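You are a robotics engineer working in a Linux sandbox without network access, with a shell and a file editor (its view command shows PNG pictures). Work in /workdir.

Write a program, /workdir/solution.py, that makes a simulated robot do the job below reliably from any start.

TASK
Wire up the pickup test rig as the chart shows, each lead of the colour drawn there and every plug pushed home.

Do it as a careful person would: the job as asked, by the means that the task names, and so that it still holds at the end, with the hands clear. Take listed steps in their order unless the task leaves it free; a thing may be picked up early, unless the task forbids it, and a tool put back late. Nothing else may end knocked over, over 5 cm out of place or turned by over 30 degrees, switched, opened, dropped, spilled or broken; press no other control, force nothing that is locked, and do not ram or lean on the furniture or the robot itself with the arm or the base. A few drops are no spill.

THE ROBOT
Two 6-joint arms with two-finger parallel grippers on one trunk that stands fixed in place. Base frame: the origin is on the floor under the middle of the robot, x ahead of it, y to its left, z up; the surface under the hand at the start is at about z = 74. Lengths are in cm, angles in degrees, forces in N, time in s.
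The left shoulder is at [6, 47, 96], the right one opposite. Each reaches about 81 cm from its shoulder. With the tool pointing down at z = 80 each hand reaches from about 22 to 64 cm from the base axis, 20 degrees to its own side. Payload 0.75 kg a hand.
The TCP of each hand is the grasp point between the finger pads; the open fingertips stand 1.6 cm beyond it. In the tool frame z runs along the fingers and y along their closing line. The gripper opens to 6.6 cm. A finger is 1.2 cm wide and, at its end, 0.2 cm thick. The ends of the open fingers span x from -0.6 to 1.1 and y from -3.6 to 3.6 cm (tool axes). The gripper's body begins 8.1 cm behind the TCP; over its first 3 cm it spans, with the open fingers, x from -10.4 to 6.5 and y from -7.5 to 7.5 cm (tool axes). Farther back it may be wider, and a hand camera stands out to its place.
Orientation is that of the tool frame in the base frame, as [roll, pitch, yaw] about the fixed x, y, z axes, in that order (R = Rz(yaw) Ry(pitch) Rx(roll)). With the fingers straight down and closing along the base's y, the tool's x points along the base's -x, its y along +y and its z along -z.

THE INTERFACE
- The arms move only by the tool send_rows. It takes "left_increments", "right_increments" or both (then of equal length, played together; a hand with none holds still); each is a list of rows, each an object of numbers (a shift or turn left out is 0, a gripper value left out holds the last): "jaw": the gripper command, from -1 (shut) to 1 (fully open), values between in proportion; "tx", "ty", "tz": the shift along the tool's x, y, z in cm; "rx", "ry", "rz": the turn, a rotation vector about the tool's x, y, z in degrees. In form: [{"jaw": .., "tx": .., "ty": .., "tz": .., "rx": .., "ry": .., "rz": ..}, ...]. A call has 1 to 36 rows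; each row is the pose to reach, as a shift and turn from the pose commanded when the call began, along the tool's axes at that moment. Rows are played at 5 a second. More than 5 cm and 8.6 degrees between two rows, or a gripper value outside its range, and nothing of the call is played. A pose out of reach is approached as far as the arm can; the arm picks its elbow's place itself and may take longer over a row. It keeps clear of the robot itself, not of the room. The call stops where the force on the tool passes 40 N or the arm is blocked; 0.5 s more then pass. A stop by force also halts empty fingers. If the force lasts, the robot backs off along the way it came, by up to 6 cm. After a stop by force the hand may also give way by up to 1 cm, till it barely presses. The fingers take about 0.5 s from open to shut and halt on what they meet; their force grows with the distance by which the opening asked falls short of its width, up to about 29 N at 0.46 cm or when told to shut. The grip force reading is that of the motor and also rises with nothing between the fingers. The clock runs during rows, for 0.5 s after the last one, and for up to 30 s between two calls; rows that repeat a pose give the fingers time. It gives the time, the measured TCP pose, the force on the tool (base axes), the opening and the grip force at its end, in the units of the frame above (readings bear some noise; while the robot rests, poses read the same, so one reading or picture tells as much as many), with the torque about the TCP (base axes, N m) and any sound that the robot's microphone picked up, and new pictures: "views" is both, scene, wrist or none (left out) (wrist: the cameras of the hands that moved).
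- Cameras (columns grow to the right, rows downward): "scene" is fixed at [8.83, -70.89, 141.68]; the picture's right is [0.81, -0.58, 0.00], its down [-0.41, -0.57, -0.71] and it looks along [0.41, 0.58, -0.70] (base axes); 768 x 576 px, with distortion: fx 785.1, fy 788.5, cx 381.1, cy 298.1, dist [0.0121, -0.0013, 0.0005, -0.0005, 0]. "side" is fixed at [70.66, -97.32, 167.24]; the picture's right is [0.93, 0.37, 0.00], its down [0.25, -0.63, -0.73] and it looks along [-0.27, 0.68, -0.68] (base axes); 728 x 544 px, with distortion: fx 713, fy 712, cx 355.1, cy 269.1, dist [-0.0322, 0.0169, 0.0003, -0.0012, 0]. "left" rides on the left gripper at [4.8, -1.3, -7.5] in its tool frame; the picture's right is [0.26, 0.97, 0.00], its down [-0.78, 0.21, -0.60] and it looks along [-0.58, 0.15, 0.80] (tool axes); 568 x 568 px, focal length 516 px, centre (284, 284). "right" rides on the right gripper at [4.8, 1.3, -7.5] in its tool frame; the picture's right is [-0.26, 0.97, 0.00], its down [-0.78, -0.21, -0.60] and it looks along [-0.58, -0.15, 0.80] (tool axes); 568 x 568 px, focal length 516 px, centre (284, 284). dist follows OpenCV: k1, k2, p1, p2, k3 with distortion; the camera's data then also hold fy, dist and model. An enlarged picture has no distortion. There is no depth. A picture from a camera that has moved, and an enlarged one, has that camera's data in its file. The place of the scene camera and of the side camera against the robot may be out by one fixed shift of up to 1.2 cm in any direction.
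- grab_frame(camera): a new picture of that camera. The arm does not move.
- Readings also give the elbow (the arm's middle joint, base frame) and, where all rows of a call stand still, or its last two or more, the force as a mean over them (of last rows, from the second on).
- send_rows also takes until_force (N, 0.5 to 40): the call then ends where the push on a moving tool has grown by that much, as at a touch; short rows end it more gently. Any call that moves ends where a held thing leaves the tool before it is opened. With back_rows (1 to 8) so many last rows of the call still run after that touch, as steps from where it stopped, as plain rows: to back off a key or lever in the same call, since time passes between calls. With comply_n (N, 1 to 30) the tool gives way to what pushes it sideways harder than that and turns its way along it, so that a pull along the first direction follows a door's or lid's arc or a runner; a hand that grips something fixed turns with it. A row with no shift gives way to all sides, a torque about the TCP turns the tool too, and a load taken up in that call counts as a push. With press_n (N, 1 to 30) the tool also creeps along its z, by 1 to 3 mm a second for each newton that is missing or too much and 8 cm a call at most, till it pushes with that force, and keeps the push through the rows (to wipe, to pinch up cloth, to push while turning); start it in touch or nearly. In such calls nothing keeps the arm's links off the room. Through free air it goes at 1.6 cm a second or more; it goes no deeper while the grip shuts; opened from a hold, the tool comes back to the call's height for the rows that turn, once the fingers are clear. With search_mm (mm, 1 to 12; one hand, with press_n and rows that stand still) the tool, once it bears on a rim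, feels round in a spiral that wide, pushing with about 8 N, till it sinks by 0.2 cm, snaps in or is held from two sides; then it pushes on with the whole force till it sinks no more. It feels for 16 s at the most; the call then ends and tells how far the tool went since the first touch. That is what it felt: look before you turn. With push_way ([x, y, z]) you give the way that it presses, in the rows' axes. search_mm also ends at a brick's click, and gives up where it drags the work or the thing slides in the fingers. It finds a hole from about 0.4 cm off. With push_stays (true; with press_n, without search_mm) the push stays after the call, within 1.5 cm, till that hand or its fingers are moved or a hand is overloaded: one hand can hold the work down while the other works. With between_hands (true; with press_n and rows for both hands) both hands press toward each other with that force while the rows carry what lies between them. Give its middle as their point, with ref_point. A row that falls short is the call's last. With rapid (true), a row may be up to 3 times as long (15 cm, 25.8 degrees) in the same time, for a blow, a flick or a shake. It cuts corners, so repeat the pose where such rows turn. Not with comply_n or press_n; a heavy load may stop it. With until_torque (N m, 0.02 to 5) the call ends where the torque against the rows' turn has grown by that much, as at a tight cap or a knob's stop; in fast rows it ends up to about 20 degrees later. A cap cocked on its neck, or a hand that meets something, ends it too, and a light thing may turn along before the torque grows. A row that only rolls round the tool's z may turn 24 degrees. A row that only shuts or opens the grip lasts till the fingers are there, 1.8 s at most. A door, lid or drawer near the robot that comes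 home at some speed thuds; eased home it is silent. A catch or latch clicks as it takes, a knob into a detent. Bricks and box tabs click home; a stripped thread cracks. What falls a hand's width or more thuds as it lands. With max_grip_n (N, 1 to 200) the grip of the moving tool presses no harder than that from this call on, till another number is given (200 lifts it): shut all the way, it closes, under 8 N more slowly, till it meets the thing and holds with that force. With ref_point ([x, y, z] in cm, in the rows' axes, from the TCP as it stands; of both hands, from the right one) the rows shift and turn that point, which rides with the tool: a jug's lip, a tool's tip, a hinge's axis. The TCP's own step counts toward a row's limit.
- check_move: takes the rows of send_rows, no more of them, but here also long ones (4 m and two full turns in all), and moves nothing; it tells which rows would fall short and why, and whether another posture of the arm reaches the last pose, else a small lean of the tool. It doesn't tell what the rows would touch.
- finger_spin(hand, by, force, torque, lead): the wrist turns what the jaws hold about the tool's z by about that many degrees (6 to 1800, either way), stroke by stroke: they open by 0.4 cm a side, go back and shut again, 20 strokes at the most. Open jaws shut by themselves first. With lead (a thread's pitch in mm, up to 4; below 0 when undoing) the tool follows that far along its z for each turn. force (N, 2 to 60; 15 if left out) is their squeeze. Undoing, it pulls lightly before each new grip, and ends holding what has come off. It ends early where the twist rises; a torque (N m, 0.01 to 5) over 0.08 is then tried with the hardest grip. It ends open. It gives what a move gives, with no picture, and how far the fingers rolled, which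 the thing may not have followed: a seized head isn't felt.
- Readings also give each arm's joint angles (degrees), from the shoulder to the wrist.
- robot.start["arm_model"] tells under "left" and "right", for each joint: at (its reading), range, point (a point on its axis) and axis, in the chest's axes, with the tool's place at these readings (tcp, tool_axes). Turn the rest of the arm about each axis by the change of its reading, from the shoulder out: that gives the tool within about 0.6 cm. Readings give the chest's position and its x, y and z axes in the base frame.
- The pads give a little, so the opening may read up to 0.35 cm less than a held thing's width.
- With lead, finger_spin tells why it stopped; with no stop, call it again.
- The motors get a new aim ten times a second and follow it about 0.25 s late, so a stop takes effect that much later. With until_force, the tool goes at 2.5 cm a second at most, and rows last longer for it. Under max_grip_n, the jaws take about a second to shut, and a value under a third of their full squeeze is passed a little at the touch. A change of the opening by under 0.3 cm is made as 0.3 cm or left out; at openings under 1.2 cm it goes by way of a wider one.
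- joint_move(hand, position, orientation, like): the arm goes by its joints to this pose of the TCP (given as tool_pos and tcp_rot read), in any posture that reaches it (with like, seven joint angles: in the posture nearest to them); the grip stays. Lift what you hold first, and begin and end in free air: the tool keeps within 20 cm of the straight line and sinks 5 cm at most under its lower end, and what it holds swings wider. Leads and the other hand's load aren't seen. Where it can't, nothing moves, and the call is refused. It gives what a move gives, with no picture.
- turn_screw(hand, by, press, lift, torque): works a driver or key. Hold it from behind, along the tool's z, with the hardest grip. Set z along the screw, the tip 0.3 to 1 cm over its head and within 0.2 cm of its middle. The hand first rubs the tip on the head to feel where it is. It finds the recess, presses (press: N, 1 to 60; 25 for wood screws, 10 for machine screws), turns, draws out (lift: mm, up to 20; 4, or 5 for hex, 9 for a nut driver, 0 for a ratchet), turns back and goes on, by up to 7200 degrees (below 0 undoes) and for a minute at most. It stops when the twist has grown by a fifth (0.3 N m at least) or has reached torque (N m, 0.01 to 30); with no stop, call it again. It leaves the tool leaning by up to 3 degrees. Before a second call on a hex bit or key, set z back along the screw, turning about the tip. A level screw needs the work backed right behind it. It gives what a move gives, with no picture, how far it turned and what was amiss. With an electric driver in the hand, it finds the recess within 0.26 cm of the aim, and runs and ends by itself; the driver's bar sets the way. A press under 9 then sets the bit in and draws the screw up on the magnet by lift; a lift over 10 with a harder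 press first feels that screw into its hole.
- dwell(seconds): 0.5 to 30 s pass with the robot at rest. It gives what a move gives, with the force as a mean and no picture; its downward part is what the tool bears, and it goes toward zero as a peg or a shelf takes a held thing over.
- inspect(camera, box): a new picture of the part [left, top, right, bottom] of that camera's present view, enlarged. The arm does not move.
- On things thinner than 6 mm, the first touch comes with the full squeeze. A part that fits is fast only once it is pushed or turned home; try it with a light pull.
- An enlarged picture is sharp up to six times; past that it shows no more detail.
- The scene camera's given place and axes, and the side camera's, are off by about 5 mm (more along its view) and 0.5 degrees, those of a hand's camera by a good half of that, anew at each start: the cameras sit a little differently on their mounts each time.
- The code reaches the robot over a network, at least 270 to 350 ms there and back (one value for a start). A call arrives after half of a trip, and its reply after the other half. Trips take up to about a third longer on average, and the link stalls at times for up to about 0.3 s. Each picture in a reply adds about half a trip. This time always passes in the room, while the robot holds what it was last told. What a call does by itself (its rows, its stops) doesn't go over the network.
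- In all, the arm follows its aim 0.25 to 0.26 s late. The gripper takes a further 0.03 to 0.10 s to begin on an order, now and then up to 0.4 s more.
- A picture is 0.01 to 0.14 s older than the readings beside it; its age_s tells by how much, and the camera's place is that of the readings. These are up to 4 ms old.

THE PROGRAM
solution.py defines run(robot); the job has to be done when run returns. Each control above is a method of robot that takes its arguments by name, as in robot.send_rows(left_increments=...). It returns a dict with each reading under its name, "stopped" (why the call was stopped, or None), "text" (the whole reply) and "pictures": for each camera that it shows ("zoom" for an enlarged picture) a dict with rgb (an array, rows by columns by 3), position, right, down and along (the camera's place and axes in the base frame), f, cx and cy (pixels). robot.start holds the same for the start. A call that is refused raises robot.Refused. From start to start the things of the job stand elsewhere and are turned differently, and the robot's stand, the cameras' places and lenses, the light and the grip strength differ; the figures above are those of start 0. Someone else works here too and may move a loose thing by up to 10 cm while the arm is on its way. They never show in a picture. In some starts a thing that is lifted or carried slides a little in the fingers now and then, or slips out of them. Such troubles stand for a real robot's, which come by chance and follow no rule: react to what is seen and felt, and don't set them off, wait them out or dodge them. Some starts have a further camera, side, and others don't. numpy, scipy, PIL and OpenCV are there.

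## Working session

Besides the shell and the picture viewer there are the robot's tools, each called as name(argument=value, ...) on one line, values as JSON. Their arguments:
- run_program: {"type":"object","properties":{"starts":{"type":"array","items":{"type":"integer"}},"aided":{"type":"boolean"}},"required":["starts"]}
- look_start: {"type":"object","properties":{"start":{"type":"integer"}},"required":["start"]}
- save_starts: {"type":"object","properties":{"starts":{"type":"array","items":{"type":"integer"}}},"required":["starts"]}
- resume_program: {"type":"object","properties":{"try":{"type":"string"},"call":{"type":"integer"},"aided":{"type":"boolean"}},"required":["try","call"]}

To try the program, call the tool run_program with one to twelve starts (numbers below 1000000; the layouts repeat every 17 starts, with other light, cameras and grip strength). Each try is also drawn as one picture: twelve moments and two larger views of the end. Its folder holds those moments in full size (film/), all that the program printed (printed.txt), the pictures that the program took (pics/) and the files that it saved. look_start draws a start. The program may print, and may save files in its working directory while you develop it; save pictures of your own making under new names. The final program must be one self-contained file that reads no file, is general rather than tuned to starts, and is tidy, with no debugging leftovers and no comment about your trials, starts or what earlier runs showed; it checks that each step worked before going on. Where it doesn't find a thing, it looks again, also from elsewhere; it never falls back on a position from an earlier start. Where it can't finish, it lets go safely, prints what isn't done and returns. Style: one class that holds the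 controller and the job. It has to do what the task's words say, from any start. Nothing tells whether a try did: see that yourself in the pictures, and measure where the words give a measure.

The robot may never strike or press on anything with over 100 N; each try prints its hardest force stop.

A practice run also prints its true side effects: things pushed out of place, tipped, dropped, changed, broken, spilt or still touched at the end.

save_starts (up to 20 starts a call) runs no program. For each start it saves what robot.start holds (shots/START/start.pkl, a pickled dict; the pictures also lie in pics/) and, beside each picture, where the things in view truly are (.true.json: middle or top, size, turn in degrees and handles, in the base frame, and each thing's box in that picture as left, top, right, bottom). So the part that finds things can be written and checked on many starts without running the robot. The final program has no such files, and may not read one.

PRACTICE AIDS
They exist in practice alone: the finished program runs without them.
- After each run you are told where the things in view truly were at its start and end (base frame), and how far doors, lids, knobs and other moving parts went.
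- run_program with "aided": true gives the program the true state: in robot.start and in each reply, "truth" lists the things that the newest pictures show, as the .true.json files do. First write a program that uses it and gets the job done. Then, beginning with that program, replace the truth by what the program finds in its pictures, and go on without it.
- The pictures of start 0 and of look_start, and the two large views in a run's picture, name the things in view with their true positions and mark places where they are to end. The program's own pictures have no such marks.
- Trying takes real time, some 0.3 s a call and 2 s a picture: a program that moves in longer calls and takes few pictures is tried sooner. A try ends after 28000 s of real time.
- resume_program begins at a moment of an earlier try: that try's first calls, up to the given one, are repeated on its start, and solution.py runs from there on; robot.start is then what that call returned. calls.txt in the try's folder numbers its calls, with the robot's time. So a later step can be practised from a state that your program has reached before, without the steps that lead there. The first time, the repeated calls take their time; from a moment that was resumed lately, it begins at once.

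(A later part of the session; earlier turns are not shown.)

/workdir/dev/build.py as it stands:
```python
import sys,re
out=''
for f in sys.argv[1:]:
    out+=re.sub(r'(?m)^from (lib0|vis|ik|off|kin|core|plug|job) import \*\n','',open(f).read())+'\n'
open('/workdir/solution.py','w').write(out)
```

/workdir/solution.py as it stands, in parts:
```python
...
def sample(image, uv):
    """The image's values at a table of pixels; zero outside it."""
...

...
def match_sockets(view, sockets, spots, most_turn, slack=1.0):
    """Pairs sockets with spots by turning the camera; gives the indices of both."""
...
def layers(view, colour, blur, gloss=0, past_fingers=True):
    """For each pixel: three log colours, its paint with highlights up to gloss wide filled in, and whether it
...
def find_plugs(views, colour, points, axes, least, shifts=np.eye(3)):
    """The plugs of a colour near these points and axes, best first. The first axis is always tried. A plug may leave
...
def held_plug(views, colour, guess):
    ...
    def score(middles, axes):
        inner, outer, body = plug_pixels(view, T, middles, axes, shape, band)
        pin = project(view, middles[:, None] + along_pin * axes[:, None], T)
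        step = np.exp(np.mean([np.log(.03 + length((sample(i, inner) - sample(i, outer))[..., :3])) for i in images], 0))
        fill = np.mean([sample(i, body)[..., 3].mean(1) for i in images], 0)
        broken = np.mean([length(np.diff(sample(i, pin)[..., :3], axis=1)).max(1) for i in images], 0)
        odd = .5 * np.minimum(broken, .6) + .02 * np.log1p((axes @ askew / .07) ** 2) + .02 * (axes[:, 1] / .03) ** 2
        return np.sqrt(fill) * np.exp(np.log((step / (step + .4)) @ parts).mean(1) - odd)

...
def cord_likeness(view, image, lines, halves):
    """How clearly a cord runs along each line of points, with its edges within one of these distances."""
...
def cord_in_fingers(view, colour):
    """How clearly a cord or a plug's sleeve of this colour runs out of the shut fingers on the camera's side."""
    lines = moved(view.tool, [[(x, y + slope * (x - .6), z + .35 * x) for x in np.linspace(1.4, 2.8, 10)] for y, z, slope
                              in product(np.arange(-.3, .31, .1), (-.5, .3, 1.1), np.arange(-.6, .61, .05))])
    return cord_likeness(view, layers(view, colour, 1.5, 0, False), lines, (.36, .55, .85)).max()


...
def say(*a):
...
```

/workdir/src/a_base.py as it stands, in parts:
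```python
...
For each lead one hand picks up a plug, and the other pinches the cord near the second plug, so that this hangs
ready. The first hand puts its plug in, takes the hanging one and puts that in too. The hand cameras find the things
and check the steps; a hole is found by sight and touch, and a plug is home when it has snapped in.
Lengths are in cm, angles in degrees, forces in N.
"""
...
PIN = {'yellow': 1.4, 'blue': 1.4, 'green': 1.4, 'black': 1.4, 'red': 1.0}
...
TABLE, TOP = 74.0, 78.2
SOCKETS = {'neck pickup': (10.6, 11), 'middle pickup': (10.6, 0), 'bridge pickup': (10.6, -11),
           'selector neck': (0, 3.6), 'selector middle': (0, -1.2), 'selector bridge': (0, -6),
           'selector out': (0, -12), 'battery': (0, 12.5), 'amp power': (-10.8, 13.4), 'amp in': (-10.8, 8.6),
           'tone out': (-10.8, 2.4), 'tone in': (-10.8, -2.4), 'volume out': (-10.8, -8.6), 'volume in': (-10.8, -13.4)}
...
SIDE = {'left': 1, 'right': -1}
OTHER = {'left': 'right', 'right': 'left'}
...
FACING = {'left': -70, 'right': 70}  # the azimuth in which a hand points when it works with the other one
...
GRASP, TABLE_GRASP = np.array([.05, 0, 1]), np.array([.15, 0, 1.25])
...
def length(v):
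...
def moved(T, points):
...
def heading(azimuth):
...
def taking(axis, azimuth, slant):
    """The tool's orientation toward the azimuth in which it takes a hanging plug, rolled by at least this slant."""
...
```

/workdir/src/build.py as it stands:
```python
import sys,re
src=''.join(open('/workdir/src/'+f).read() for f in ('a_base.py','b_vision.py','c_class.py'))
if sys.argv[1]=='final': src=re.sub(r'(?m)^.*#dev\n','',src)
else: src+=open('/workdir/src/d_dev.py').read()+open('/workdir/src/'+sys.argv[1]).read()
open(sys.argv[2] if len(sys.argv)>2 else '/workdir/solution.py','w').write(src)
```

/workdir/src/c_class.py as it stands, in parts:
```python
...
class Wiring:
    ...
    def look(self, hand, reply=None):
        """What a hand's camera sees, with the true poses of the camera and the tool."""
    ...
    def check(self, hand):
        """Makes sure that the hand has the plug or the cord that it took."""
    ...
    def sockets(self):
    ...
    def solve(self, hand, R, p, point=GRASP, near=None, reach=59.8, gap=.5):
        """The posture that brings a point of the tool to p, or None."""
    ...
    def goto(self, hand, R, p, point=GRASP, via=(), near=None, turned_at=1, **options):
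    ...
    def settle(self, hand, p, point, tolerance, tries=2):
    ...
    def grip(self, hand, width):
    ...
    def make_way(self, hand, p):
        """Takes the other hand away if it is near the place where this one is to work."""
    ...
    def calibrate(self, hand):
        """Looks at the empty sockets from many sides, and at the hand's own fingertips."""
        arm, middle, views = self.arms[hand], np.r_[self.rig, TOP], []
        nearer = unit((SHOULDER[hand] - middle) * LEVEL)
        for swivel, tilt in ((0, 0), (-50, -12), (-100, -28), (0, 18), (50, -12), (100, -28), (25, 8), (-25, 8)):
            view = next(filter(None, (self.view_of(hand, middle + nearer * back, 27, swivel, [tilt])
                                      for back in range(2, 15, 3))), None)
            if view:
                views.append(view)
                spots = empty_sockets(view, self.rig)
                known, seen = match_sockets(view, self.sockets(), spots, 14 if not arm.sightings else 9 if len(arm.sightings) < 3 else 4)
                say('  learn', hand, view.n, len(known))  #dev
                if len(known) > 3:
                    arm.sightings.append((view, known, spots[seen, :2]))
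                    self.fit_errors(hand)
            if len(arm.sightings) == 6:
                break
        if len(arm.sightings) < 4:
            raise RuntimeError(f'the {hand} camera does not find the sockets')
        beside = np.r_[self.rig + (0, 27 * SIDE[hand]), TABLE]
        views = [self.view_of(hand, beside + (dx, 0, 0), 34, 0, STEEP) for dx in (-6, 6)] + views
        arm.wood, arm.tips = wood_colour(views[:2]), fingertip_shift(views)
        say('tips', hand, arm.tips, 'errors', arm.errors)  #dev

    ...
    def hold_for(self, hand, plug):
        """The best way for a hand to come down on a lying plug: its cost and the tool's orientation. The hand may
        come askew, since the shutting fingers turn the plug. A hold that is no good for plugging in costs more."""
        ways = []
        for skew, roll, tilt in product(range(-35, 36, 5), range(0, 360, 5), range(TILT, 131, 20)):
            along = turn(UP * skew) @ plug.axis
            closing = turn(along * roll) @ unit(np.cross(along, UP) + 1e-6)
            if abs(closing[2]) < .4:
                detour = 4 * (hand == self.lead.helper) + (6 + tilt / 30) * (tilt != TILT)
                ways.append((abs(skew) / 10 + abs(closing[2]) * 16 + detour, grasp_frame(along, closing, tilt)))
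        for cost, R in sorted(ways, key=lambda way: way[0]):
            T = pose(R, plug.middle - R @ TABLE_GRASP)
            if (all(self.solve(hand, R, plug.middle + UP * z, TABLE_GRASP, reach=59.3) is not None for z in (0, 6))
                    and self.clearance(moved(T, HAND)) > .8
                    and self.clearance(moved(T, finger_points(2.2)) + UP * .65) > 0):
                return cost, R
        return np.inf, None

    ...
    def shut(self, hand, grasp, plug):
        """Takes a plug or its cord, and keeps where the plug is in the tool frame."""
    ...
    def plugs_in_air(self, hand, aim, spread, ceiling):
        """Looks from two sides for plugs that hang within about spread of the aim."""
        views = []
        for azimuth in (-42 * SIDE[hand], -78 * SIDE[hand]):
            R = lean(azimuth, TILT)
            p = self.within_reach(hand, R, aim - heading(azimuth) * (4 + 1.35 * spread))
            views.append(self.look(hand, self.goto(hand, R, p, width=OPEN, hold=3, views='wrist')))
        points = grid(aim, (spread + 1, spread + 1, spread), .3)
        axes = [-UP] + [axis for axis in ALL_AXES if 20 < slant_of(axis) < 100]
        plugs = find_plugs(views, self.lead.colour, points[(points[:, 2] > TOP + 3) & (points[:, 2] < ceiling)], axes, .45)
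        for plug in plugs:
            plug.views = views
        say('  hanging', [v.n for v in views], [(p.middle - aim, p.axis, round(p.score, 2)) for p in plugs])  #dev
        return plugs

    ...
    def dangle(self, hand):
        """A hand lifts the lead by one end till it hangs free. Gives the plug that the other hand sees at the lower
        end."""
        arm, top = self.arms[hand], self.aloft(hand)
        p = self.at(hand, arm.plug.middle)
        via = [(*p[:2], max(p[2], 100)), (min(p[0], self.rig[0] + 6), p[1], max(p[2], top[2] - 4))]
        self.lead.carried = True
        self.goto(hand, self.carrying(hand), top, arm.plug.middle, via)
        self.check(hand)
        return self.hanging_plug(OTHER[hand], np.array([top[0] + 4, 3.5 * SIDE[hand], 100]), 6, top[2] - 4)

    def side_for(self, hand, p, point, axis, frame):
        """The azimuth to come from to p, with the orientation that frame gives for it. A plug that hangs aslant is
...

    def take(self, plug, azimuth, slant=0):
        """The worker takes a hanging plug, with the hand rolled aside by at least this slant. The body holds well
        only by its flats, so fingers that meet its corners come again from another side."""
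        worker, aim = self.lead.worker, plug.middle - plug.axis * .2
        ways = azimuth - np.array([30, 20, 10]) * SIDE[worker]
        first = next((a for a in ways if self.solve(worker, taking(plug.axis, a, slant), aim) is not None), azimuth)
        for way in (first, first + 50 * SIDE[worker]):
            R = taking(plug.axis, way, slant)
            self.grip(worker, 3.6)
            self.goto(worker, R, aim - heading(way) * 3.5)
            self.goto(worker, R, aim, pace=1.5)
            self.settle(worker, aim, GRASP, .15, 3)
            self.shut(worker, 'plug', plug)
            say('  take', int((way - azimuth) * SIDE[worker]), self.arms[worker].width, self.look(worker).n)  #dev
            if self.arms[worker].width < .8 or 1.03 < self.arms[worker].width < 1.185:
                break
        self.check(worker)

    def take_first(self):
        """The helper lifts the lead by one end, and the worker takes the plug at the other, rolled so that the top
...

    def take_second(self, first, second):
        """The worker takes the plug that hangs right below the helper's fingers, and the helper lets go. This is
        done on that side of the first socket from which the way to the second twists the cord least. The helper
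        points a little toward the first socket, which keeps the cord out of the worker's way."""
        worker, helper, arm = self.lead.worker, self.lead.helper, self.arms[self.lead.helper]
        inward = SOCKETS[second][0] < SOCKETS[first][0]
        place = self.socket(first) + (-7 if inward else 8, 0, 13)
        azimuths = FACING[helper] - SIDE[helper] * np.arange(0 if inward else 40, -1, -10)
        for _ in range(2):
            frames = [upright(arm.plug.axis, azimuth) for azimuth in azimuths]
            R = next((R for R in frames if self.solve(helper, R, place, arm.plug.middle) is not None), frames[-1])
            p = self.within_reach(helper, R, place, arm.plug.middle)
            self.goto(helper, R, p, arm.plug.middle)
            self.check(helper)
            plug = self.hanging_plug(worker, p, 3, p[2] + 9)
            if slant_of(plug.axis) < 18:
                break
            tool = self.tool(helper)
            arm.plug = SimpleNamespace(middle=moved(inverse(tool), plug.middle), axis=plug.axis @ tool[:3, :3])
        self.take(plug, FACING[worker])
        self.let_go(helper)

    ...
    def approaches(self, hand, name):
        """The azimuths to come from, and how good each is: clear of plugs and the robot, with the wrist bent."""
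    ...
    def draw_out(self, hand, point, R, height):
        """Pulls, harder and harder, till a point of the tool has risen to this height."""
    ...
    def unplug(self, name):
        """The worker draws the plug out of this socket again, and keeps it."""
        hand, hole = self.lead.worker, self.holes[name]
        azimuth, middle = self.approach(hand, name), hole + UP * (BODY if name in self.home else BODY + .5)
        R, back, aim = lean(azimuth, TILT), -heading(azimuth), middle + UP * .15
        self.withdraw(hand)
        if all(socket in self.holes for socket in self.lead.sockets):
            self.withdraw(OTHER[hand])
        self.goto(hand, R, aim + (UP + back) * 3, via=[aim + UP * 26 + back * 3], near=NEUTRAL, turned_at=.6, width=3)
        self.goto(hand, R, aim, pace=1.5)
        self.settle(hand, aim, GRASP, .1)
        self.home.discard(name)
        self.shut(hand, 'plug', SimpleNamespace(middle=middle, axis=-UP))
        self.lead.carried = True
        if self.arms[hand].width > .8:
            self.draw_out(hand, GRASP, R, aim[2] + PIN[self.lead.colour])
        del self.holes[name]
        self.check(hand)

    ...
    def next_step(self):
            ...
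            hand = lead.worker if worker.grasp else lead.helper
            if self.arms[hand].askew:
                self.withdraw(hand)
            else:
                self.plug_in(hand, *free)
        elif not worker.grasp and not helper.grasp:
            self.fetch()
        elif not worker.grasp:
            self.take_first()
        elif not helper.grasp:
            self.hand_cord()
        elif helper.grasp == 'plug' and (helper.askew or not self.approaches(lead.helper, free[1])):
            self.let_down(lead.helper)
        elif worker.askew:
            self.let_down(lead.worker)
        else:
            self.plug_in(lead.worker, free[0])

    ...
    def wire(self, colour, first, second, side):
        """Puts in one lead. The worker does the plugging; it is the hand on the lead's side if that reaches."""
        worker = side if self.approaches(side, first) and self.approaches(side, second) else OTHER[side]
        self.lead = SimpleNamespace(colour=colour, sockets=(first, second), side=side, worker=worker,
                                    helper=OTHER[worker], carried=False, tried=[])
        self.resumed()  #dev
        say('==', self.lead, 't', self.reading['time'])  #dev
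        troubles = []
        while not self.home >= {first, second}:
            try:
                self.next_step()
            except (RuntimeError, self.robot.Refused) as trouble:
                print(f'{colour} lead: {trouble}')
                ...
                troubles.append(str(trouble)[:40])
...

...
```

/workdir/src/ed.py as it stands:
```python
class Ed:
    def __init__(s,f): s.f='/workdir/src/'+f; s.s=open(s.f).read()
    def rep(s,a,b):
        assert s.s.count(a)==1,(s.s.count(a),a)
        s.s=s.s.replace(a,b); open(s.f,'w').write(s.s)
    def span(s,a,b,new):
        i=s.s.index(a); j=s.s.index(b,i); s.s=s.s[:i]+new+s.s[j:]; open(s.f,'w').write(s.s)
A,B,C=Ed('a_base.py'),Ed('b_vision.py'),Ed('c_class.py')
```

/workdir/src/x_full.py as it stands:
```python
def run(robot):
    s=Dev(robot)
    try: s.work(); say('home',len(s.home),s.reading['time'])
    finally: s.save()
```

View /workdir/view/a.png

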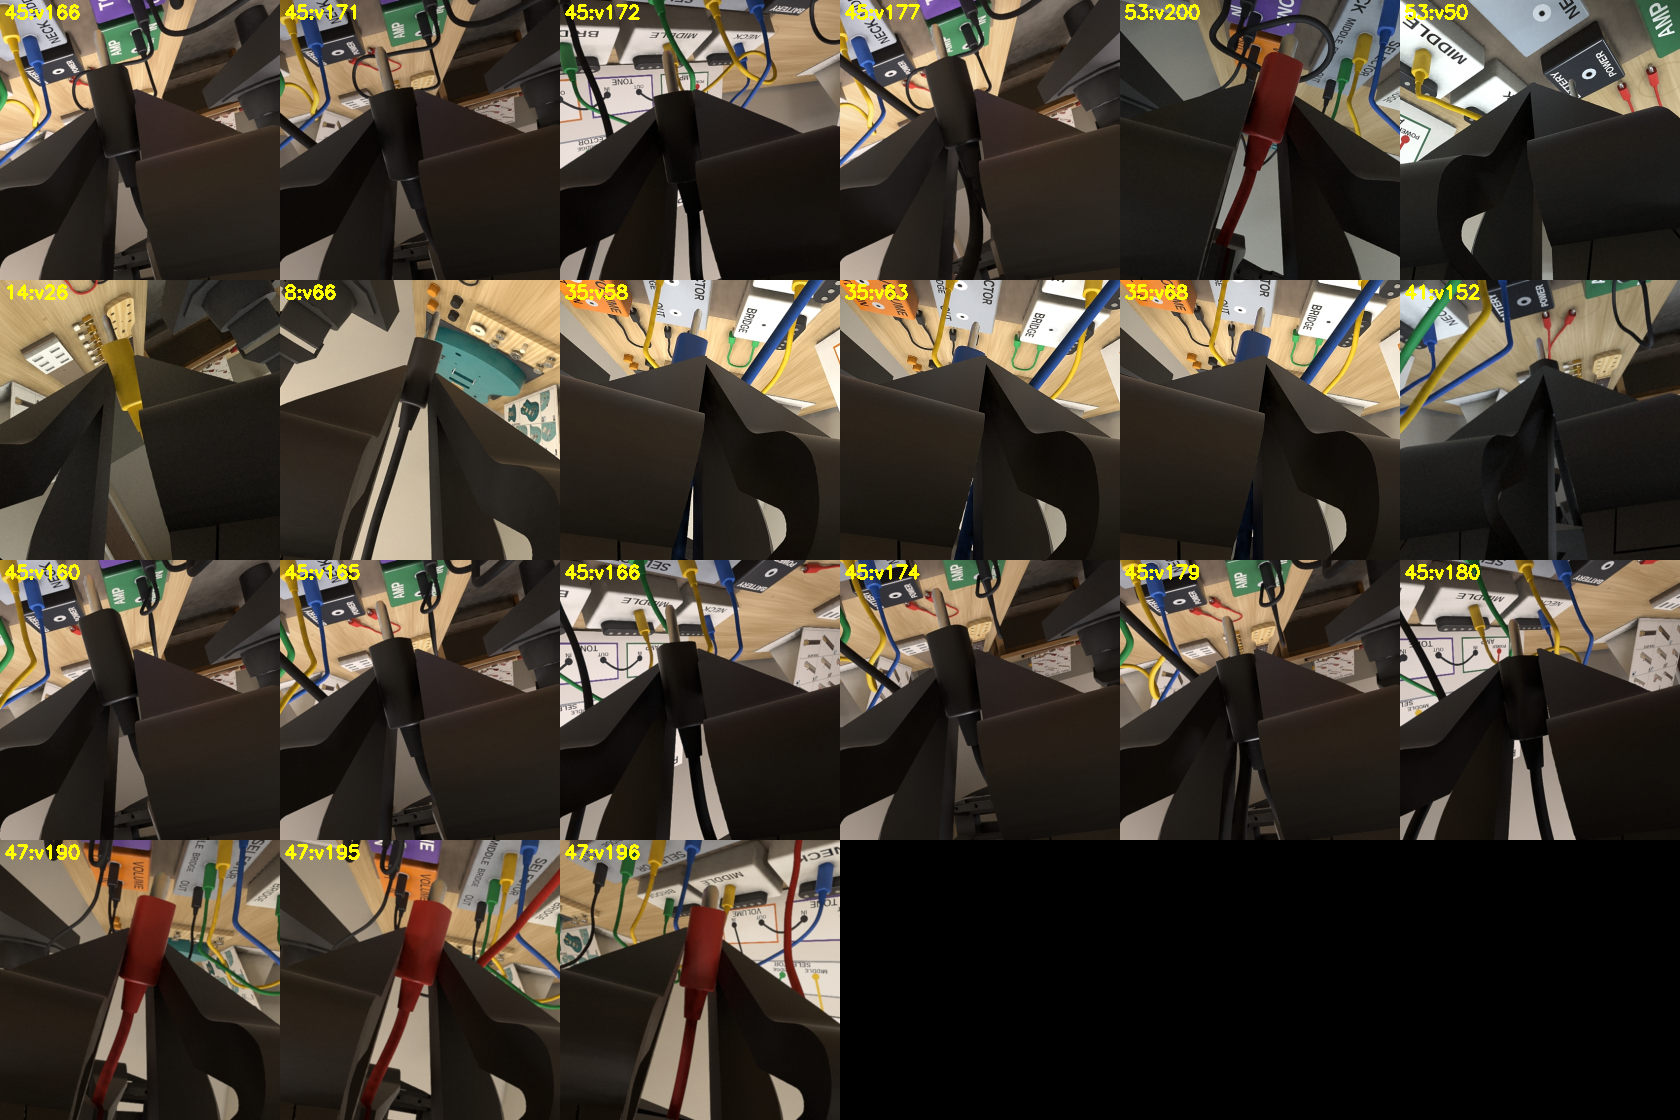

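```bash
cd /workdir/src; cp c_class.py old/c_class_043.py; cp a_base.py old/a_base_043.py; python3 - <<'E'
from ed import *
C.span("    def take(self, plug, azimuth, slant=0):","    def take_second(self, first, second):",'''    def take(self, hand, plug, azimuth, slant=0):
        """Takes a hanging plug, with the hand rolled aside by at least this slant. The opening tells how it went:
        the fingers fell short, went too deep, or met the body's corners and have to come from another side."""
        arm, aim = self.arms[hand], plug.middle - plug.axis * .2
        ways = azimuth - np.array([30, 20, 10]) * SIDE[hand]
        way = first = next((a for a in ways if self.solve(hand, taking(plug.axis, a, slant), aim) is not None), azimuth)
        for _ in range(4):
            R = taking(plug.axis, way, slant)
            self.grip(hand, 3.6)
            self.goto(hand, R, aim - heading(way) * 3.5)
            self.goto(hand, R, aim, pace=1.5)
            self.settle(hand, aim, GRASP, .15, 3)
            self.shut(hand, 'plug', plug)
            say('  take', int((way - azimuth) * SIDE[hand]), arm.width, self.look(hand).n)  #dev
            if arm.width < 1.05:
                deeper = heading(way) * (.8 if arm.width < .4 else max(4 * (arm.width - 1.12), -1))
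                aim, plug.middle = aim + deeper, plug.middle + deeper
            elif arm.width > 1.185 and way == first:
                way = first + 50 * SIDE[hand]
            else:
                break
        self.check(hand)

    def take_end(self, hand):
        """The other hand lifts the lead by one end, and this one takes the plug at the other, rolled so that its top
        passes the cord."""
        self.make_way(OTHER[hand], np.r_[self.rig[0], 0, TOP])
        plug = self.dangle(OTHER[hand])
        azimuth = self.side_for(hand, plug.middle, GRASP, plug.axis, partial(taking, plug.axis, slant=18))
        self.take(hand, plug, azimuth, 18)

''')
C.rep("self.take(plug, FACING[worker])","self.take(worker, plug, FACING[worker])")
C.rep("            self.take_first()\n        elif not helper.grasp:\n","            self.take_end(lead.worker)\n        elif not helper.grasp and lead.shared:\n            self.take_end(lead.helper)\n        elif not helper.grasp:\n")
C.rep('''        """The worker draws the plug out of this socket again, and keeps it."""
        hand, hole = self.lead.worker, self.holes[name]
''','''        """Draws the plug out of this socket again, and keeps it."""
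        lead, hole = self.lead, self.holes[name]
        hand = lead.helper if lead.shared and name == lead.sockets[1] else lead.worker
''')
C.rep("if all(socket in self.holes for socket in self.lead.sockets):","if all(socket in self.holes for socket in lead.sockets):")
C.rep("""        self.lead.carried = True
        if self.arms[hand].width > .8:
            self.draw_out(hand, GRASP, R, aim[2] + PIN[self.lead.colour])""","""        lead.carried = True
        if self.arms[hand].width > .8:
            self.draw_out(hand, GRASP, R, aim[2] + PIN[lead.colour])""")
C.rep('''        """Puts in one lead. The worker does the plugging; it is the hand on the lead's side if that reaches."""
        worker = side if self.approaches(side, first) and self.approaches(side, second) else OTHER[side]
        self.lead = SimpleNamespace(colour=colour, sockets=(first, second), side=side, worker=worker,
                                    helper=OTHER[worker], carried=False, tried=[])
''','''        """Puts in one lead. The worker does the plugging; it is the hand on the lead's side if that reaches. Sockets
        side by side are shared, one to each hand, since there the cord would hang between the worker's fingers."""
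        near, far = ([name for name in (first, second) if self.approaches(hand, name)] for hand in (side, OTHER[side]))
        shared = SOCKETS[first][0] == SOCKETS[second][0] and first in far and second in near
        worker = side if len(near) == 2 and not shared else OTHER[side]
        self.lead = SimpleNamespace(colour=colour, sockets=(first, second), side=side, worker=worker,
                                    helper=OTHER[worker], shared=shared, carried=False, tried=[])
''')
C.rep("""        ways = []
        for skew, roll""","""        ways, handed_over = [], hand == self.lead.helper and not self.lead.shared
        for skew, roll""")
C.rep("detour = 4 * (hand == self.lead.helper) + ","detour = 4 * handed_over + ")
C.rep("""                known, seen = match_sockets(view, self.sockets(), spots, 14 if not arm.sightings else 9 if len(arm.sightings) < 3 else 4)
""","""                known, seen = match_sockets(view, self.sockets(), spots, (14, 9, 9, 4)[min(len(arm.sightings), 3)])
""")
C.rep("""        plugs = find_plugs(views, self.lead.colour, points[(points[:, 2] > TOP + 3) & (points[:, 2] < ceiling)], axes, .45)
""","""        points = points[(points[:, 2] > TOP + 3) & (points[:, 2] < ceiling)]
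        plugs = find_plugs(views, self.lead.colour, points, axes, .45)
""")
B.rep("""        step = np.exp(np.mean([np.log(.03 + length((sample(i, inner) - sample(i, outer))[..., :3])) for i in images], 0))
""","""        steps = [length((sample(i, inner) - sample(i, outer))[..., :3]) for i in images]
        step = np.exp(np.log(np.add(steps, .03)).mean(0))
""")
B.rep("""    lines = moved(view.tool, [[(x, y + slope * (x - .6), z + .35 * x) for x in np.linspace(1.4, 2.8, 10)] for y, z, slope
                              in product(np.arange(-.3, .31, .1), (-.5, .3, 1.1), np.arange(-.6, .61, .05))])
    return cord_likeness(view, layers(view, colour, 1.5, 0, False), lines, (.36, .55, .85)).max()""","""    lines = [[(x, y + slope * (x - .6), z + .35 * x) for x in np.linspace(1.4, 2.8, 10)]
             for y, z, slope in product(np.arange(-.3, .31, .1), (-.5, .3, 1.1), np.arange(-.6, .61, .05))]
    return cord_likeness(view, layers(view, colour, 1.5, 0, False), moved(view.tool, lines), (.36, .55, .85)).max()""")
A.rep("""ready. The first hand puts its plug in, takes the hanging one and puts that in too. The hand cameras find the things
and check the steps; a hole is found by sight and touch, and a plug is home when it has snapped in.
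""","""ready. The first hand puts its plug in, takes the hanging one and puts that in too. Where the two sockets lie side by
side, each hand takes one plug and puts it in. The hand cameras find the things and check the steps; a hole is found
by sight and touch, and a plug is home when it has snapped in.
""")
E
python3 build.py final /tmp/final.py; awk 'length>120{print FILENAME": "FNR}' /tmp/final.py; python3 -m py_compile /tmp/final.py; python3 build.py x_full.py; python3 -m py_compile ../solution.py
```

```text
(no output)
```

run_program(starts=[45,47,49,48,35,53,73,68,57,58,59,61], aided=true)

```text
start 45: the program ran to its end; ended at 1690 s after 568 calls; force stops 0; side effects: none; picture: runs/044_start45/film.png
truly, at the start (base frame, cm): blue lead middle [72.2, 29.6, 74.3]; blue plug middle [68.4, 20.8, 74.6], turned 101.0 degrees; blue plug middle [65.2, 23.1, 74.6], turned 12.0 degrees; yellow lead middle [56.2, 34.8, 74.3]; yellow plug middle [59.7, 25.9, 74.6], turned 124.0 degrees; yellow plug middle [55.8, 25.3, 74.6], turned 132.0 degrees; red lead middle [46.7, 33.2, 74.3]; red plug middle [51.3, 25.2, 74.6], turned 158.0 degrees; red plug middle [47.5, 23.9, 74.6], turned 154.0 degrees; black lead middle [39.2, 31.1, 74.3]; black plug middle [38.8, 21.6, 74.6], turned 124.0 degrees; black plug middle [34.9, 22.6, 74.6], turned 107.0 degrees; green lead middle [65.3, -37.2, 74.3]; green plug middle [62.7, -28.0, 74.6], turned 76.0 degrees; green plug middle [59.2, -29.9, 74.6], turned 163.0 degrees; black lead middle [53.2, -33.7, 74.3]
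truly, at the end (base frame, cm): blue lead middle [57.6, 3.2, 86.8]; blue plug middle [51.1, 2.1, 79.3], turned 85.0 degrees; blue plug middle [61.7, 9.5, 79.3], turned 110.0 degrees; yellow lead middle [56.7, -5.1, 87.2]; yellow plug middle [51.1, -2.7, 79.3], turned 102.0 degrees; yellow plug middle [61.7, -1.5, 79.3], turned 126.0 degrees; red lead middle [44.5, 13.1, 85.4]; red plug middle [51.1, 11.0, 79.6], turned 111.0 degrees; red plug middle [40.3, 11.9, 79.5], turned -51.0 degrees; black lead middle [44.6, 4.3, 81.5]; black plug middle [40.3, 0.9, 79.3], turned 0.0 degrees; black plug middle [40.3, 7.1, 79.3], turned 100.0 degrees; green lead middle [56.9, -7.9, 87.4]; green plug middle [51.1, -7.5, 79.3], turned 78.0 degrees; green plug middle [61.7, -12.5, 79.3], turned 73.0 degrees; black lead middle [43.1, -5.9, 87.5]

start 47: the program ran to its end; ended at 2062 s after 734 calls; force stops 0; side effects: none; picture: runs/044_start47/film.png
truly, at the start (base frame, cm): blue lead middle [62.6, 37.2, 74.3]; blue plug middle [62.2, 27.6, 74.6], turned 121.0 degrees; blue plug middle [58.3, 28.7, 74.6], turned 32.0 degrees; yellow lead middle [52.2, 34.5, 74.3]; yellow plug middle [54.4, 25.2, 74.6], turned 116.0 degrees; yellow plug middle [50.4, 25.1, 74.6], turned 124.0 degrees; red lead middle [40.9, 39.1, 74.3]; red plug middle [45.7, 31.2, 74.6], turned 152.0 degrees; red plug middle [41.9, 29.8, 74.6], turned 59.0 degrees; black lead middle [34.1, 37.4, 74.3]; black plug middle [34.6, 27.8, 74.6], turned 133.0 degrees; black plug middle [30.7, 28.5, 74.6], turned 128.0 degrees; green lead middle [55.0, -31.0, 74.3]; green plug middle [56.6, -21.6, 74.6], turned 50.0 degrees; green plug middle [52.6, -21.8, 74.6], turned 138.0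 degrees; black lead middle [47.7, -30.0, 74.3]
truly, at the end (base frame, cm): blue lead middle [52.7, 8.2, 86.9]; blue plug middle [46.1, 7.1, 79.3], turned 103.0 degrees; blue plug middle [56.7, 14.5, 79.3], turned 106.0 degrees; yellow lead middle [51.7, -0.3, 87.0]; yellow plug middle [46.1, 2.3, 79.3], turned 95.0 degrees; yellow plug middle [56.7, 3.5, 79.3], turned 103.0 degrees; red lead middle [37.9, 17.4, 83.9]; red plug middle [46.1, 16.0, 79.5], turned 108.0 degrees; red plug middle [35.3, 16.9, 79.5], turned 19.0 degrees; black lead middle [39.6, 9.7, 81.5]; black plug middle [35.3, 5.9, 79.3], turned 2.0 degrees; black plug middle [35.3, 12.1, 79.3], turned 105.0 degrees; green lead middle [51.9, -2.6, 87.2]; green plug middle [46.1, -2.5, 79.3], turned 96.0 degrees; green plug middle [56.7, -7.5, 79.3], turned 70.0 degrees; black lead middle [38.5, -0.9, 87.1]
black lead: the left hand does not reach that far
black lead: the plug has turned in the fingers
black lead: the plug does not snap into tone in
black lead: the left hand does not have the plug

start 49: the program ran to its end; ended at 1641 s after 559 calls; force stops 0; side effects: none; picture: runs/044_start49/film.png
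truly, at the start (base frame, cm): blue lead middle [63.3, 40.7, 74.3]; blue plug middle [68.6, 32.8, 74.6], turned 158.0 degrees; blue plug middle [64.9, 31.3, 74.6], turned 69.0 degrees; yellow lead middle [54.4, 41.6, 74.3]; yellow plug middle [57.0, 32.4, 74.6], turned 121.0 degrees; yellow plug middle [53.0, 32.2, 74.6], turned 128.0 degrees; red lead middle [47.7, 40.9, 74.3]; red plug middle [48.5, 31.7, 74.6], turned 133.0 degrees; red plug middle [44.6, 32.1, 74.6], turned 129.0 degrees; black lead middle [36.3, 42.6, 74.3]; black plug middle [37.7, 33.1, 74.6], turned 134.0 degrees; black plug middle [33.7, 33.4, 74.6], turned 116.0 degrees; green lead middle [61.4, -26.0, 74.3]; green plug middle [65.0, -17.2, 74.6], turned 38.0 degrees; green plug middle [61.0, -16.5, 74.6], turned 126.0 degrees; black lead middle [47.6, -22.5, 74.4]
truly, at the end (base frame, cm): blue lead middle [57.4, 13.1, 86.7]; blue plug middle [51.1, 12.1, 79.3], turned 111.0 degrees; blue plug middle [61.7, 19.5, 79.3], turned 106.0 degrees; yellow lead middle [56.9, 4.8, 87.1]; yellow plug middle [51.1, 7.3, 79.3], turned 98.0 degrees; yellow plug middle [61.7, 8.5, 79.3], turned 109.0 degrees; red lead middle [44.5, 23.2, 85.2]; red plug middle [51.1, 21.0, 79.5], turned 108.0 degrees; red plug middle [40.3, 21.9, 79.5], turned -46.0 degrees; black lead middle [45.0, 14.0, 85.1]; black plug middle [40.3, 17.1, 79.3], turned 108.0 degrees; black plug middle [40.3, 10.9, 79.3], turned 89.0 degrees; green lead middle [57.1, 2.4, 87.3]; green plug middle [51.1, 2.5, 79.3], turned 79.0 degrees; green plug middle [61.7, -2.5, 79.3], turned 71.0 degrees; black lead middle [45.1, 3.2, 85.0]

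start 48: the program ran to its end; ended at 1644 s after 558 calls; force stops 0; side effects: none; picture: runs/044_start48/film.png
truly, at the start (base frame, cm): blue lead middle [59.1, 29.5, 74.3]; blue plug middle [58.8, 20.0, 74.6], turned 122.0 degrees; blue plug middle [54.9, 20.9, 74.6], turned 33.0 degrees; yellow lead middle [44.6, 33.9, 74.3]; yellow plug middle [46.7, 24.6, 74.6], turned 115.0 degrees; yellow plug middle [42.7, 24.5, 74.6], turned 124.0 degrees; red lead middle [34.6, 34.7, 74.4]; red plug middle [38.8, 26.0, 74.6], turned 26.0 degrees; red plug middle [34.9, 26.0, 74.6], turned 36.0 degrees; black lead middle [30.0, 34.4, 74.4]; black plug middle [31.3, 25.4, 74.6], turned -104.0 degrees; black plug middle [27.6, 24.8, 74.6], turned 153.0 degrees; green lead middle [51.4, -38.6, 74.3]; green plug middle [53.8, -29.4, 74.6], turned 46.0 degrees; green plug middle [49.8, -29.3, 74.6], turned 133.0 degrees; black lead middle [35.4, -33.2, 74.3]
truly, at the end (base frame, cm): blue lead middle [47.5, 3.3, 86.9]; blue plug middle [41.1, 2.1, 79.3], turned 93.0 degrees; blue plug middle [51.7, 9.5, 79.3], turned 109.0 degrees; yellow lead middle [46.9, -5.1, 87.1]; yellow plug middle [41.1, -2.7, 79.3], turned 94.0 degrees; yellow plug middle [51.7, -1.5, 79.3], turned 101.0 degrees; red lead middle [34.2, 13.8, 84.8]; red plug middle [41.1, 11.0, 79.5], turned 102.0 degrees; red plug middle [30.3, 11.9, 79.5], turned 7.0 degrees; black lead middle [34.4, 4.0, 81.0]; black plug middle [30.3, 0.9, 79.4], turned 18.0 degrees; black plug middle [30.3, 7.1, 79.3], turned 90.0 degrees; green lead middle [47.0, -7.8, 87.4]; green plug middle [41.1, -7.5, 79.3], turned 68.0 degrees; green plug middle [51.7, -12.5, 79.3], turned 74.0 degrees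; black lead middle [35.0, -7.5, 84.6]

start 35: the program ran to its end; ended at 2027 s after 699 calls; force stops 0; side effects: none; picture: runs/044_start35/film.png
truly, at the start (base frame, cm): blue lead middle [57.3, 31.0, 74.3]; blue plug middle [56.3, 21.5, 74.6], turned 118.0 degrees; blue plug middle [52.5, 22.7, 74.6], turned 29.0 degrees; yellow lead middle [43.5, 31.1, 74.3]; yellow plug middle [47.7, 22.5, 74.6], turned 104.0 degrees; yellow plug middle [43.9, 21.6, 74.6], turned 75.0 degrees; red lead middle [40.2, 35.1, 74.4]; red plug middle [40.1, 26.0, 74.6], turned -171.0 degrees; red plug middle [36.0, 26.6, 74.6], turned 161.0 degrees; black lead middle [26.1, 33.8, 74.3]; black plug middle [27.6, 24.3, 74.6], turned 135.0 degrees; black plug middle [23.6, 24.5, 74.6], turned 117.0 degrees; green lead middle [52.3, -34.1, 74.3]; green plug middle [53.3, -24.6, 74.6], turned 54.0 degrees; green plug middle [49.3, -25.0, 74.6], turned 141.0 degrees; black lead middle [39.6, -37.0, 74.3]
truly, at the end (base frame, cm): blue lead middle [47.6, 3.0, 86.6]; blue plug middle [41.1, 2.1, 79.3], turned 93.0 degrees; blue plug middle [51.7, 9.5, 79.3], turned 105.0 degrees; yellow lead middle [46.8, -5.3, 86.8]; yellow plug middle [41.1, -2.7, 79.3], turned 87.0 degrees; yellow plug middle [51.7, -1.5, 79.3], turned 102.0 degrees; red lead middle [34.3, 13.1, 85.6]; red plug middle [41.1, 11.0, 79.5], turned 103.0 degrees; red plug middle [30.3, 11.8, 79.5], turned -57.0 degrees; black lead middle [35.2, 4.2, 84.4]; black plug middle [30.3, 7.1, 79.3], turned 96.0 degrees; black plug middle [30.3, 0.9, 79.3], turned 93.0 degrees; green lead middle [47.1, -7.4, 87.1]; green plug middle [41.1, -7.5, 79.3], turned 92.0 degrees; green plug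 middle [51.7, -12.5, 79.3], turned 74.0 degrees; black lead middle [33.6, -6.3, 87.1]
black lead: the plug does not snap into tone out
black lead: the right hand does not have the plug
black lead: the plug has turned in the fingers

start 53: the program ran to its end; ended at 2001 s after 666 calls; force stops 0; side effects: tr power lead b is still touched; tr power lead is still touched; picture: runs/044_start53/film.png
truly, at the start (base frame, cm): blue lead middle [68.8, 31.9, 74.3]; blue plug middle [71.6, 22.8, 74.6], turned 141.0 degrees; blue plug middle [67.7, 22.4, 74.6], turned 52.0 degrees; yellow lead middle [55.7, 32.7, 74.3]; yellow plug middle [56.8, 22.7, 74.6], turned 35.0 degrees; yellow plug middle [52.3, 24.2, 74.6], turned 132.0 degrees; red lead middle [48.3, 30.3, 74.3]; red plug middle [49.7, 21.4, 74.6], turned 144.0 degrees; red plug middle [45.6, 21.1, 74.6], turned 31.0 degrees; black lead middle [34.4, 31.6, 74.3]; black plug middle [36.9, 22.4, 74.6], turned 142.0 degrees; black plug middle [33.0, 22.1, 74.6], turned 123.0 degrees; green lead middle [61.7, -37.1, 74.3]; green plug middle [62.3, -27.6, 74.6], turned 56.0 degrees; green plug middle [58.4, -28.2, 74.6], turned 144.0 degrees; black lead middle [50.8, -34.9, 74.3]
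truly, at the end (base frame, cm): blue lead middle [57.5, 3.4, 87.0]; blue plug middle [51.1, 2.1, 79.4], turned 105.0 degrees; blue plug middle [61.7, 9.5, 79.3], turned 110.0 degrees; yellow lead middle [57.0, 1.4, 85.6]; yellow plug middle [61.7, -1.5, 79.3], turned -20.0 degrees; yellow plug middle [51.1, -2.7, 79.3], turned 107.0 degrees; red lead middle [49.6, 8.8, 93.3]; red plug middle [48.7, -1.6, 91.3], turned -164.0 degrees; red plug middle [50.2, 12.3, 83.0], turned -158.0 degrees; black lead middle [44.7, 4.0, 85.9]; black plug middle [40.3, 7.2, 79.3], turned 101.0 degrees; black plug middle [40.3, 0.9, 79.3], turned 85.0 degrees; green lead middle [57.3, -7.4, 87.1]; green plug middle [51.1, -7.5, 79.3], turned 53.0 degrees; green plug middle [61.7, -12.5, 79.3], turned 73.0 degrees; black lead middle [43.5, -6.3, 87.3]
yellow lead: the right hand does not reach that far
yellow lead: the right hand does not reach that far
red lead: the plug has turned in the fingers
red lead: the left hand does not have the plug
red lead: the plug does not go into battery

start 73: the program ran to its end; ended at 1742 s after 589 calls; force stops 0; side effects: none; picture: runs/044_start73/film.png
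truly, at the start (base frame, cm): blue lead middle [66.2, 35.0, 74.3]; blue plug middle [66.1, 25.5, 74.6], turned 123.0 degrees; blue plug middle [62.2, 26.4, 74.6], turned 34.0 degrees; yellow lead middle [56.1, 29.5, 74.3]; yellow plug middle [58.6, 20.3, 74.6], turned 121.0 degrees; yellow plug middle [54.6, 20.0, 74.6], turned 128.0 degrees; red lead middle [50.2, 33.9, 74.3]; red plug middle [49.6, 24.6, 74.6], turned 124.0 degrees; red plug middle [45.7, 25.8, 74.6], turned 120.0 degrees; black lead middle [37.7, 34.6, 74.3]; black plug middle [41.5, 25.8, 74.6], turned 149.0 degrees; black plug middle [37.5, 25.1, 74.6], turned 130.0 degrees; green lead middle [60.8, -36.4, 74.3]; green plug middle [63.2, -27.1, 74.6], turned 45.0 degrees; green plug middle [59.2, -27.0, 74.6], turned 133.0 degrees; black lead middle [48.4, -33.6, 74.3]
truly, at the end (base frame, cm): blue lead middle [57.7, 3.2, 86.9]; blue plug middle [51.1, 2.1, 79.3], turned 110.0 degrees; blue plug middle [61.7, 9.5, 79.3], turned 110.0 degrees; yellow lead middle [57.0, -3.8, 87.9]; yellow plug middle [51.1, -2.7, 79.3], turned 101.0 degrees; yellow plug middle [61.7, -1.5, 79.3], turned 123.0 degrees; red lead middle [43.9, 12.2, 84.9]; red plug middle [51.1, 11.0, 79.5], turned 106.0 degrees; red plug middle [40.3, 11.9, 79.5], turned 13.0 degrees; black lead middle [42.4, 6.5, 81.8]; black plug middle [40.3, 0.9, 79.3], turned 84.0 degrees; black plug middle [40.3, 7.1, 79.3], turned 100.0 degrees; green lead middle [55.0, -9.3, 87.4]; green plug middle [61.7, -12.5, 79.3], turned 75.0 degrees; green plug middle [51.1, -7.5, 79.3], turned -110.0 degrees; black lead middle [43.4, -6.3, 87.3]

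start 68: the program ran to its end; ended at 2095 s after 715 calls; force stops 0; side effects: none; picture: runs/044_start68/film.png
truly, at the start (base frame, cm): blue lead middle [56.1, 25.7, 74.3]; blue plug middle [57.3, 16.3, 74.6], turned 131.0 degrees; blue plug middle [53.3, 16.6, 74.6], turned 42.0 degrees; yellow lead middle [49.8, 27.4, 74.3]; yellow plug middle [48.3, 18.0, 74.6], turned 95.0 degrees; yellow plug middle [44.5, 19.4, 74.6], turned 102.0 degrees; red lead middle [38.0, 26.2, 74.3]; red plug middle [38.4, 16.9, 74.6], turned 130.0 degrees; red plug middle [34.5, 17.6, 74.6], turned 126.0 degrees; black lead middle [24.3, 25.5, 74.3]; black plug middle [26.7, 16.2, 74.6], turned 141.0 degrees; black plug middle [22.7, 16.1, 74.6], turned 122.0 degrees; green lead middle [58.6, -40.0, 74.3]; green plug middle [54.9, -31.2, 74.6], turned 82.0 degrees; green plug middle [51.7, -33.5, 74.6], turned 170.0 degrees; black lead middle [44.2, -41.9, 74.3]
truly, at the end (base frame, cm): blue lead middle [47.5, -1.7, 87.0]; blue plug middle [41.1, -2.9, 79.3], turned 112.0 degrees; blue plug middle [51.7, 4.5, 79.3], turned 106.0 degrees; yellow lead middle [46.7, -9.7, 87.3]; yellow plug middle [41.1, -7.7, 79.3], turned 96.0 degrees; yellow plug middle [51.7, -6.5, 79.3], turned 104.0 degrees; red lead middle [34.7, 7.8, 85.6]; red plug middle [41.1, 6.0, 79.5], turned 100.0 degrees; red plug middle [30.3, 6.9, 79.5], turned -52.0 degrees; black lead middle [34.7, -1.1, 85.7]; black plug middle [30.3, 2.2, 79.3], turned 88.0 degrees; black plug middle [30.3, -4.1, 79.3], turned 86.0 degrees; green lead middle [44.6, -14.8, 87.2]; green plug middle [51.7, -17.5, 79.3], turned 70.0 degrees; green plug middle [41.1, -12.5, 79.3], turned -106.0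 degrees; black lead middle [34.3, -11.2, 86.4]
black lead: stopped in row 9 (left hand): the held thing left the tool; the commanded pose is now the measured one
black lead: the plug has turned in the fingers
black lead: the plug has turned in the fingers

start 57: the program ran to its end; ended at 1642 s after 566 calls; force stops 0; side effects: none; picture: runs/044_start57/film.png
truly, at the start (base frame, cm): blue lead middle [56.2, 42.2, 74.4]; blue plug middle [61.8, 34.6, 74.6], turned 34.0 degrees; blue plug middle [58.4, 32.8, 74.6], turned -14.0 degrees; yellow lead middle [51.8, 41.4, 74.4]; yellow plug middle [53.5, 32.1, 74.6], turned 30.0 degrees; yellow plug middle [49.5, 32.2, 74.6], turned 164.0 degrees; red lead middle [46.2, 39.9, 74.3]; red plug middle [45.6, 30.5, 74.6], turned 141.0 degrees; red plug middle [41.8, 31.8, 74.6], turned 136.0 degrees; black lead middle [30.7, 41.4, 74.3]; black plug middle [33.1, 32.2, 74.6], turned 141.0 degrees; black plug middle [29.1, 32.0, 74.6], turned 122.0 degrees; green lead middle [63.9, -24.5, 74.3]; green plug middle [61.1, -15.4, 74.6], turned 77.0 degrees; green plug middle [57.6, -17.4, 74.6], turned 165.0 degrees; black lead middle [51.1, -26.7, 74.3]
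truly, at the end (base frame, cm): blue lead middle [51.4, 14.1, 86.1]; blue plug middle [56.7, 19.5, 79.3], turned -160.0 degrees; blue plug middle [46.1, 12.1, 79.3], turned -167.0 degrees; yellow lead middle [51.9, 4.9, 87.2]; yellow plug middle [46.1, 7.3, 79.3], turned 120.0 degrees; yellow plug middle [56.7, 8.5, 79.3], turned 107.0 degrees; red lead middle [39.4, 22.7, 85.0]; red plug middle [46.1, 21.0, 79.5], turned 109.0 degrees; red plug middle [35.3, 21.9, 79.5], turned -45.0 degrees; black lead middle [40.1, 14.4, 84.9]; black plug middle [35.3, 17.1, 79.3], turned 108.0 degrees; black plug middle [35.3, 10.9, 79.3], turned 91.0 degrees; green lead middle [52.0, 2.0, 87.5]; green plug middle [46.1, 2.5, 79.3], turned 60.0 degrees; green plug middle [56.7, -2.5, 79.3], turned 73.0 degrees; black lead middle [40.1, 2.8, 84.8]

start 58: the program ran to its end; ended at 2027 s after 684 calls; force stops 1, the hardest at 40 N; side effects: none; picture: runs/044_start58/film.png
truly, at the start (base frame, cm): blue lead middle [67.1, 43.4, 74.3]; blue plug middle [70.0, 34.3, 74.6], turned 142.0 degrees; blue plug middle [66.1, 33.9, 74.6], turned 53.0 degrees; yellow lead middle [54.4, 39.9, 74.3]; yellow plug middle [58.9, 31.5, 74.6], turned 150.0 degrees; yellow plug middle [55.0, 30.3, 74.6], turned 156.0 degrees; red lead middle [51.8, 42.2, 74.5]; red plug middle [50.7, 32.9, 74.6], turned -174.0 degrees; red plug middle [47.0, 34.4, 74.6], turned 159.0 degrees; black lead middle [35.5, 44.9, 74.3]; black plug middle [41.4, 37.4, 74.6], turned 164.0 degrees; black plug middle [37.8, 35.6, 74.6], turned 145.0 degrees; green lead middle [68.1, -22.8, 74.3]; green plug middle [67.9, -13.3, 74.6], turned 61.0 degrees; green plug middle [64.1,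 -14.2, 74.6], turned 148.0 degrees; black lead middle [61.4, -23.9, 74.3]
truly, at the end (base frame, cm): blue lead middle [57.3, 13.0, 86.6]; blue plug middle [51.1, 12.1, 79.3], turned 108.0 degrees; blue plug middle [61.7, 19.5, 79.3], turned 110.0 degrees; yellow lead middle [56.8, 4.9, 87.1]; yellow plug middle [51.1, 7.3, 79.3], turned 104.0 degrees; yellow plug middle [61.7, 8.5, 79.3], turned 109.0 degrees; red lead middle [44.5, 22.9, 85.3]; red plug middle [51.1, 21.0, 79.5], turned 110.0 degrees; red plug middle [40.3, 21.8, 79.5], turned -71.0 degrees; black lead middle [44.8, 14.3, 81.6]; black plug middle [40.3, 10.9, 79.3], turned -5.0 degrees; black plug middle [40.3, 17.1, 79.4], turned 100.0 degrees; green lead middle [56.9, 2.1, 87.4]; green plug middle [51.1, 2.5, 79.3], turned 74.0 degrees; green plug middle [61.7, -2.5, 79.3], turned 64.0 degrees; black lead middle [45.5, -2.3, 87.7]
green lead: stopped in row 1 (right hand): the force on the tool passed its limit at 40 N (the readings are from after the stop); the commanded pose is now the measured one
black lead: stopped in row 9 (left hand): the held thing left the tool; the commanded pose is now the measured one

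start 59: the program ran to its end; ended at 1250 s after 441 calls; force stops 0; side effects: tr volume lead a is still touched; picture: runs/044_start59/film.png
truly, at the start (base frame, cm): blue lead middle [56.1, 32.7, 74.3]; blue plug middle [56.0, 23.2, 74.6], turned 123.0 degrees; blue plug middle [52.1, 24.0, 74.6], turned 34.0 degrees; yellow lead middle [45.4, 34.1, 74.3]; yellow plug middle [47.1, 24.7, 74.6], turned 112.0 degrees; yellow plug middle [43.1, 24.8, 74.6], turned 121.0 degrees; red lead middle [36.0, 30.4, 74.3]; red plug middle [38.8, 21.6, 74.6], turned 145.0 degrees; red plug middle [34.8, 21.2, 74.6], turned 141.0 degrees; black lead middle [25.4, 33.2, 74.3]; black plug middle [28.8, 24.3, 74.6], turned 147.0 degrees; black plug middle [24.9, 23.7, 74.6], turned 128.0 degrees; green lead middle [58.6, -32.2, 74.3]; green plug middle [55.0, -23.4, 74.6], turned 82.0 degrees; green plug middle [51.7, -25.6, 74.6], turned 170.0 degrees; black lead middle [45.3, -33.5, 74.3]
truly, at the end (base frame, cm): blue lead middle [47.5, 3.2, 86.9]; blue plug middle [41.1, 2.1, 79.3], turned 95.0 degrees; blue plug middle [51.7, 9.5, 79.3], turned 103.0 degrees; yellow lead middle [46.8, -5.2, 86.9]; yellow plug middle [41.1, -2.7, 79.3], turned 85.0 degrees; yellow plug middle [51.7, -1.5, 79.3], turned 102.0 degrees; red lead middle [36.0, 30.4, 74.3]; red plug middle [38.8, 21.6, 74.6], turned 145.0 degrees; red plug middle [34.8, 21.2, 74.6], turned 141.0 degrees; black lead middle [35.0, 4.1, 85.3]; black plug middle [30.3, 7.1, 79.3], turned 91.0 degrees; black plug middle [30.3, 0.9, 79.3], turned 93.0 degrees; green lead middle [47.0, -7.5, 87.2]; green plug middle [41.1, -7.5, 79.3], turned 77.0 degrees; green plug middle [51.7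, -12.5, 79.3], turned 74.0 degrees; black lead middle [34.2, -9.9, 93.1]
black lead: the left hand does not have the plug
black lead: stopped in row 9 (left hand): the held thing left the tool; the commanded pose is now the measured one
black lead: the left hand does not reach that far
black lead: the left hand does not reach that far
black lead: the left hand does not reach that far

start 61: the program ran to its end; ended at 1754 s after 598 calls; force stops 0; side effects: none; picture: runs/044_start61/film.png
truly, at the start (base frame, cm): blue lead middle [64.9, 39.3, 74.3]; blue plug middle [63.0, 29.9, 74.6], turned -10.0 degrees; blue plug middle [61.8, 30.8, 74.6], turned 158.0 degrees; yellow lead middle [54.3, 35.3, 74.3]; yellow plug middle [52.4, 26.1, 74.6], turned 30.0 degrees; yellow plug middle [48.8, 27.5, 74.6], turned 20.0 degrees; red lead middle [44.0, 37.1, 74.3]; red plug middle [44.4, 27.8, 74.6], turned 131.0 degrees; red plug middle [40.4, 28.5, 74.6], turned 126.0 degrees; black lead middle [33.8, 38.3, 74.3]; black plug middle [33.8, 28.7, 74.6], turned 126.0 degrees; black plug middle [29.9, 29.6, 74.6], turned 107.0 degrees; green lead middle [57.5, -31.9, 74.3]; green plug middle [60.1, -22.8, 74.6], turned 44.0 degrees; green plug middle [56.2, -22.5, 74.6], turned 131.0 degrees; black lead middle [47.7, -30.7, 74.3]
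truly, at the end (base frame, cm): blue lead middle [50.1, 10.7, 87.5]; blue plug middle [56.7, 14.5, 79.3], turned 107.0 degrees; blue plug middle [46.1, 7.1, 79.3], turned -75.0 degrees; yellow lead middle [51.0, -2.2, 82.4]; yellow plug middle [46.1, 2.3, 79.3], turned 111.0 degrees; yellow plug middle [56.7, 3.5, 79.3], turned 105.0 degrees; red lead middle [39.4, 17.9, 84.8]; red plug middle [46.1, 16.0, 79.5], turned 108.0 degrees; red plug middle [35.3, 17.0, 79.5], turned -43.0 degrees; black lead middle [39.7, 8.2, 85.7]; black plug middle [35.3, 12.1, 79.3], turned 99.0 degrees; black plug middle [35.3, 5.9, 79.3], turned 87.0 degrees; green lead middle [52.9, -1.2, 85.8]; green plug middle [46.1, -2.5, 79.3], turned 79.0 degrees; green plug middle [56.7, -7.5, 79.3], turned 70.0 degrees; black lead middle [38.3, -1.1, 87.4]
blue lead: the plug is no longer there
```

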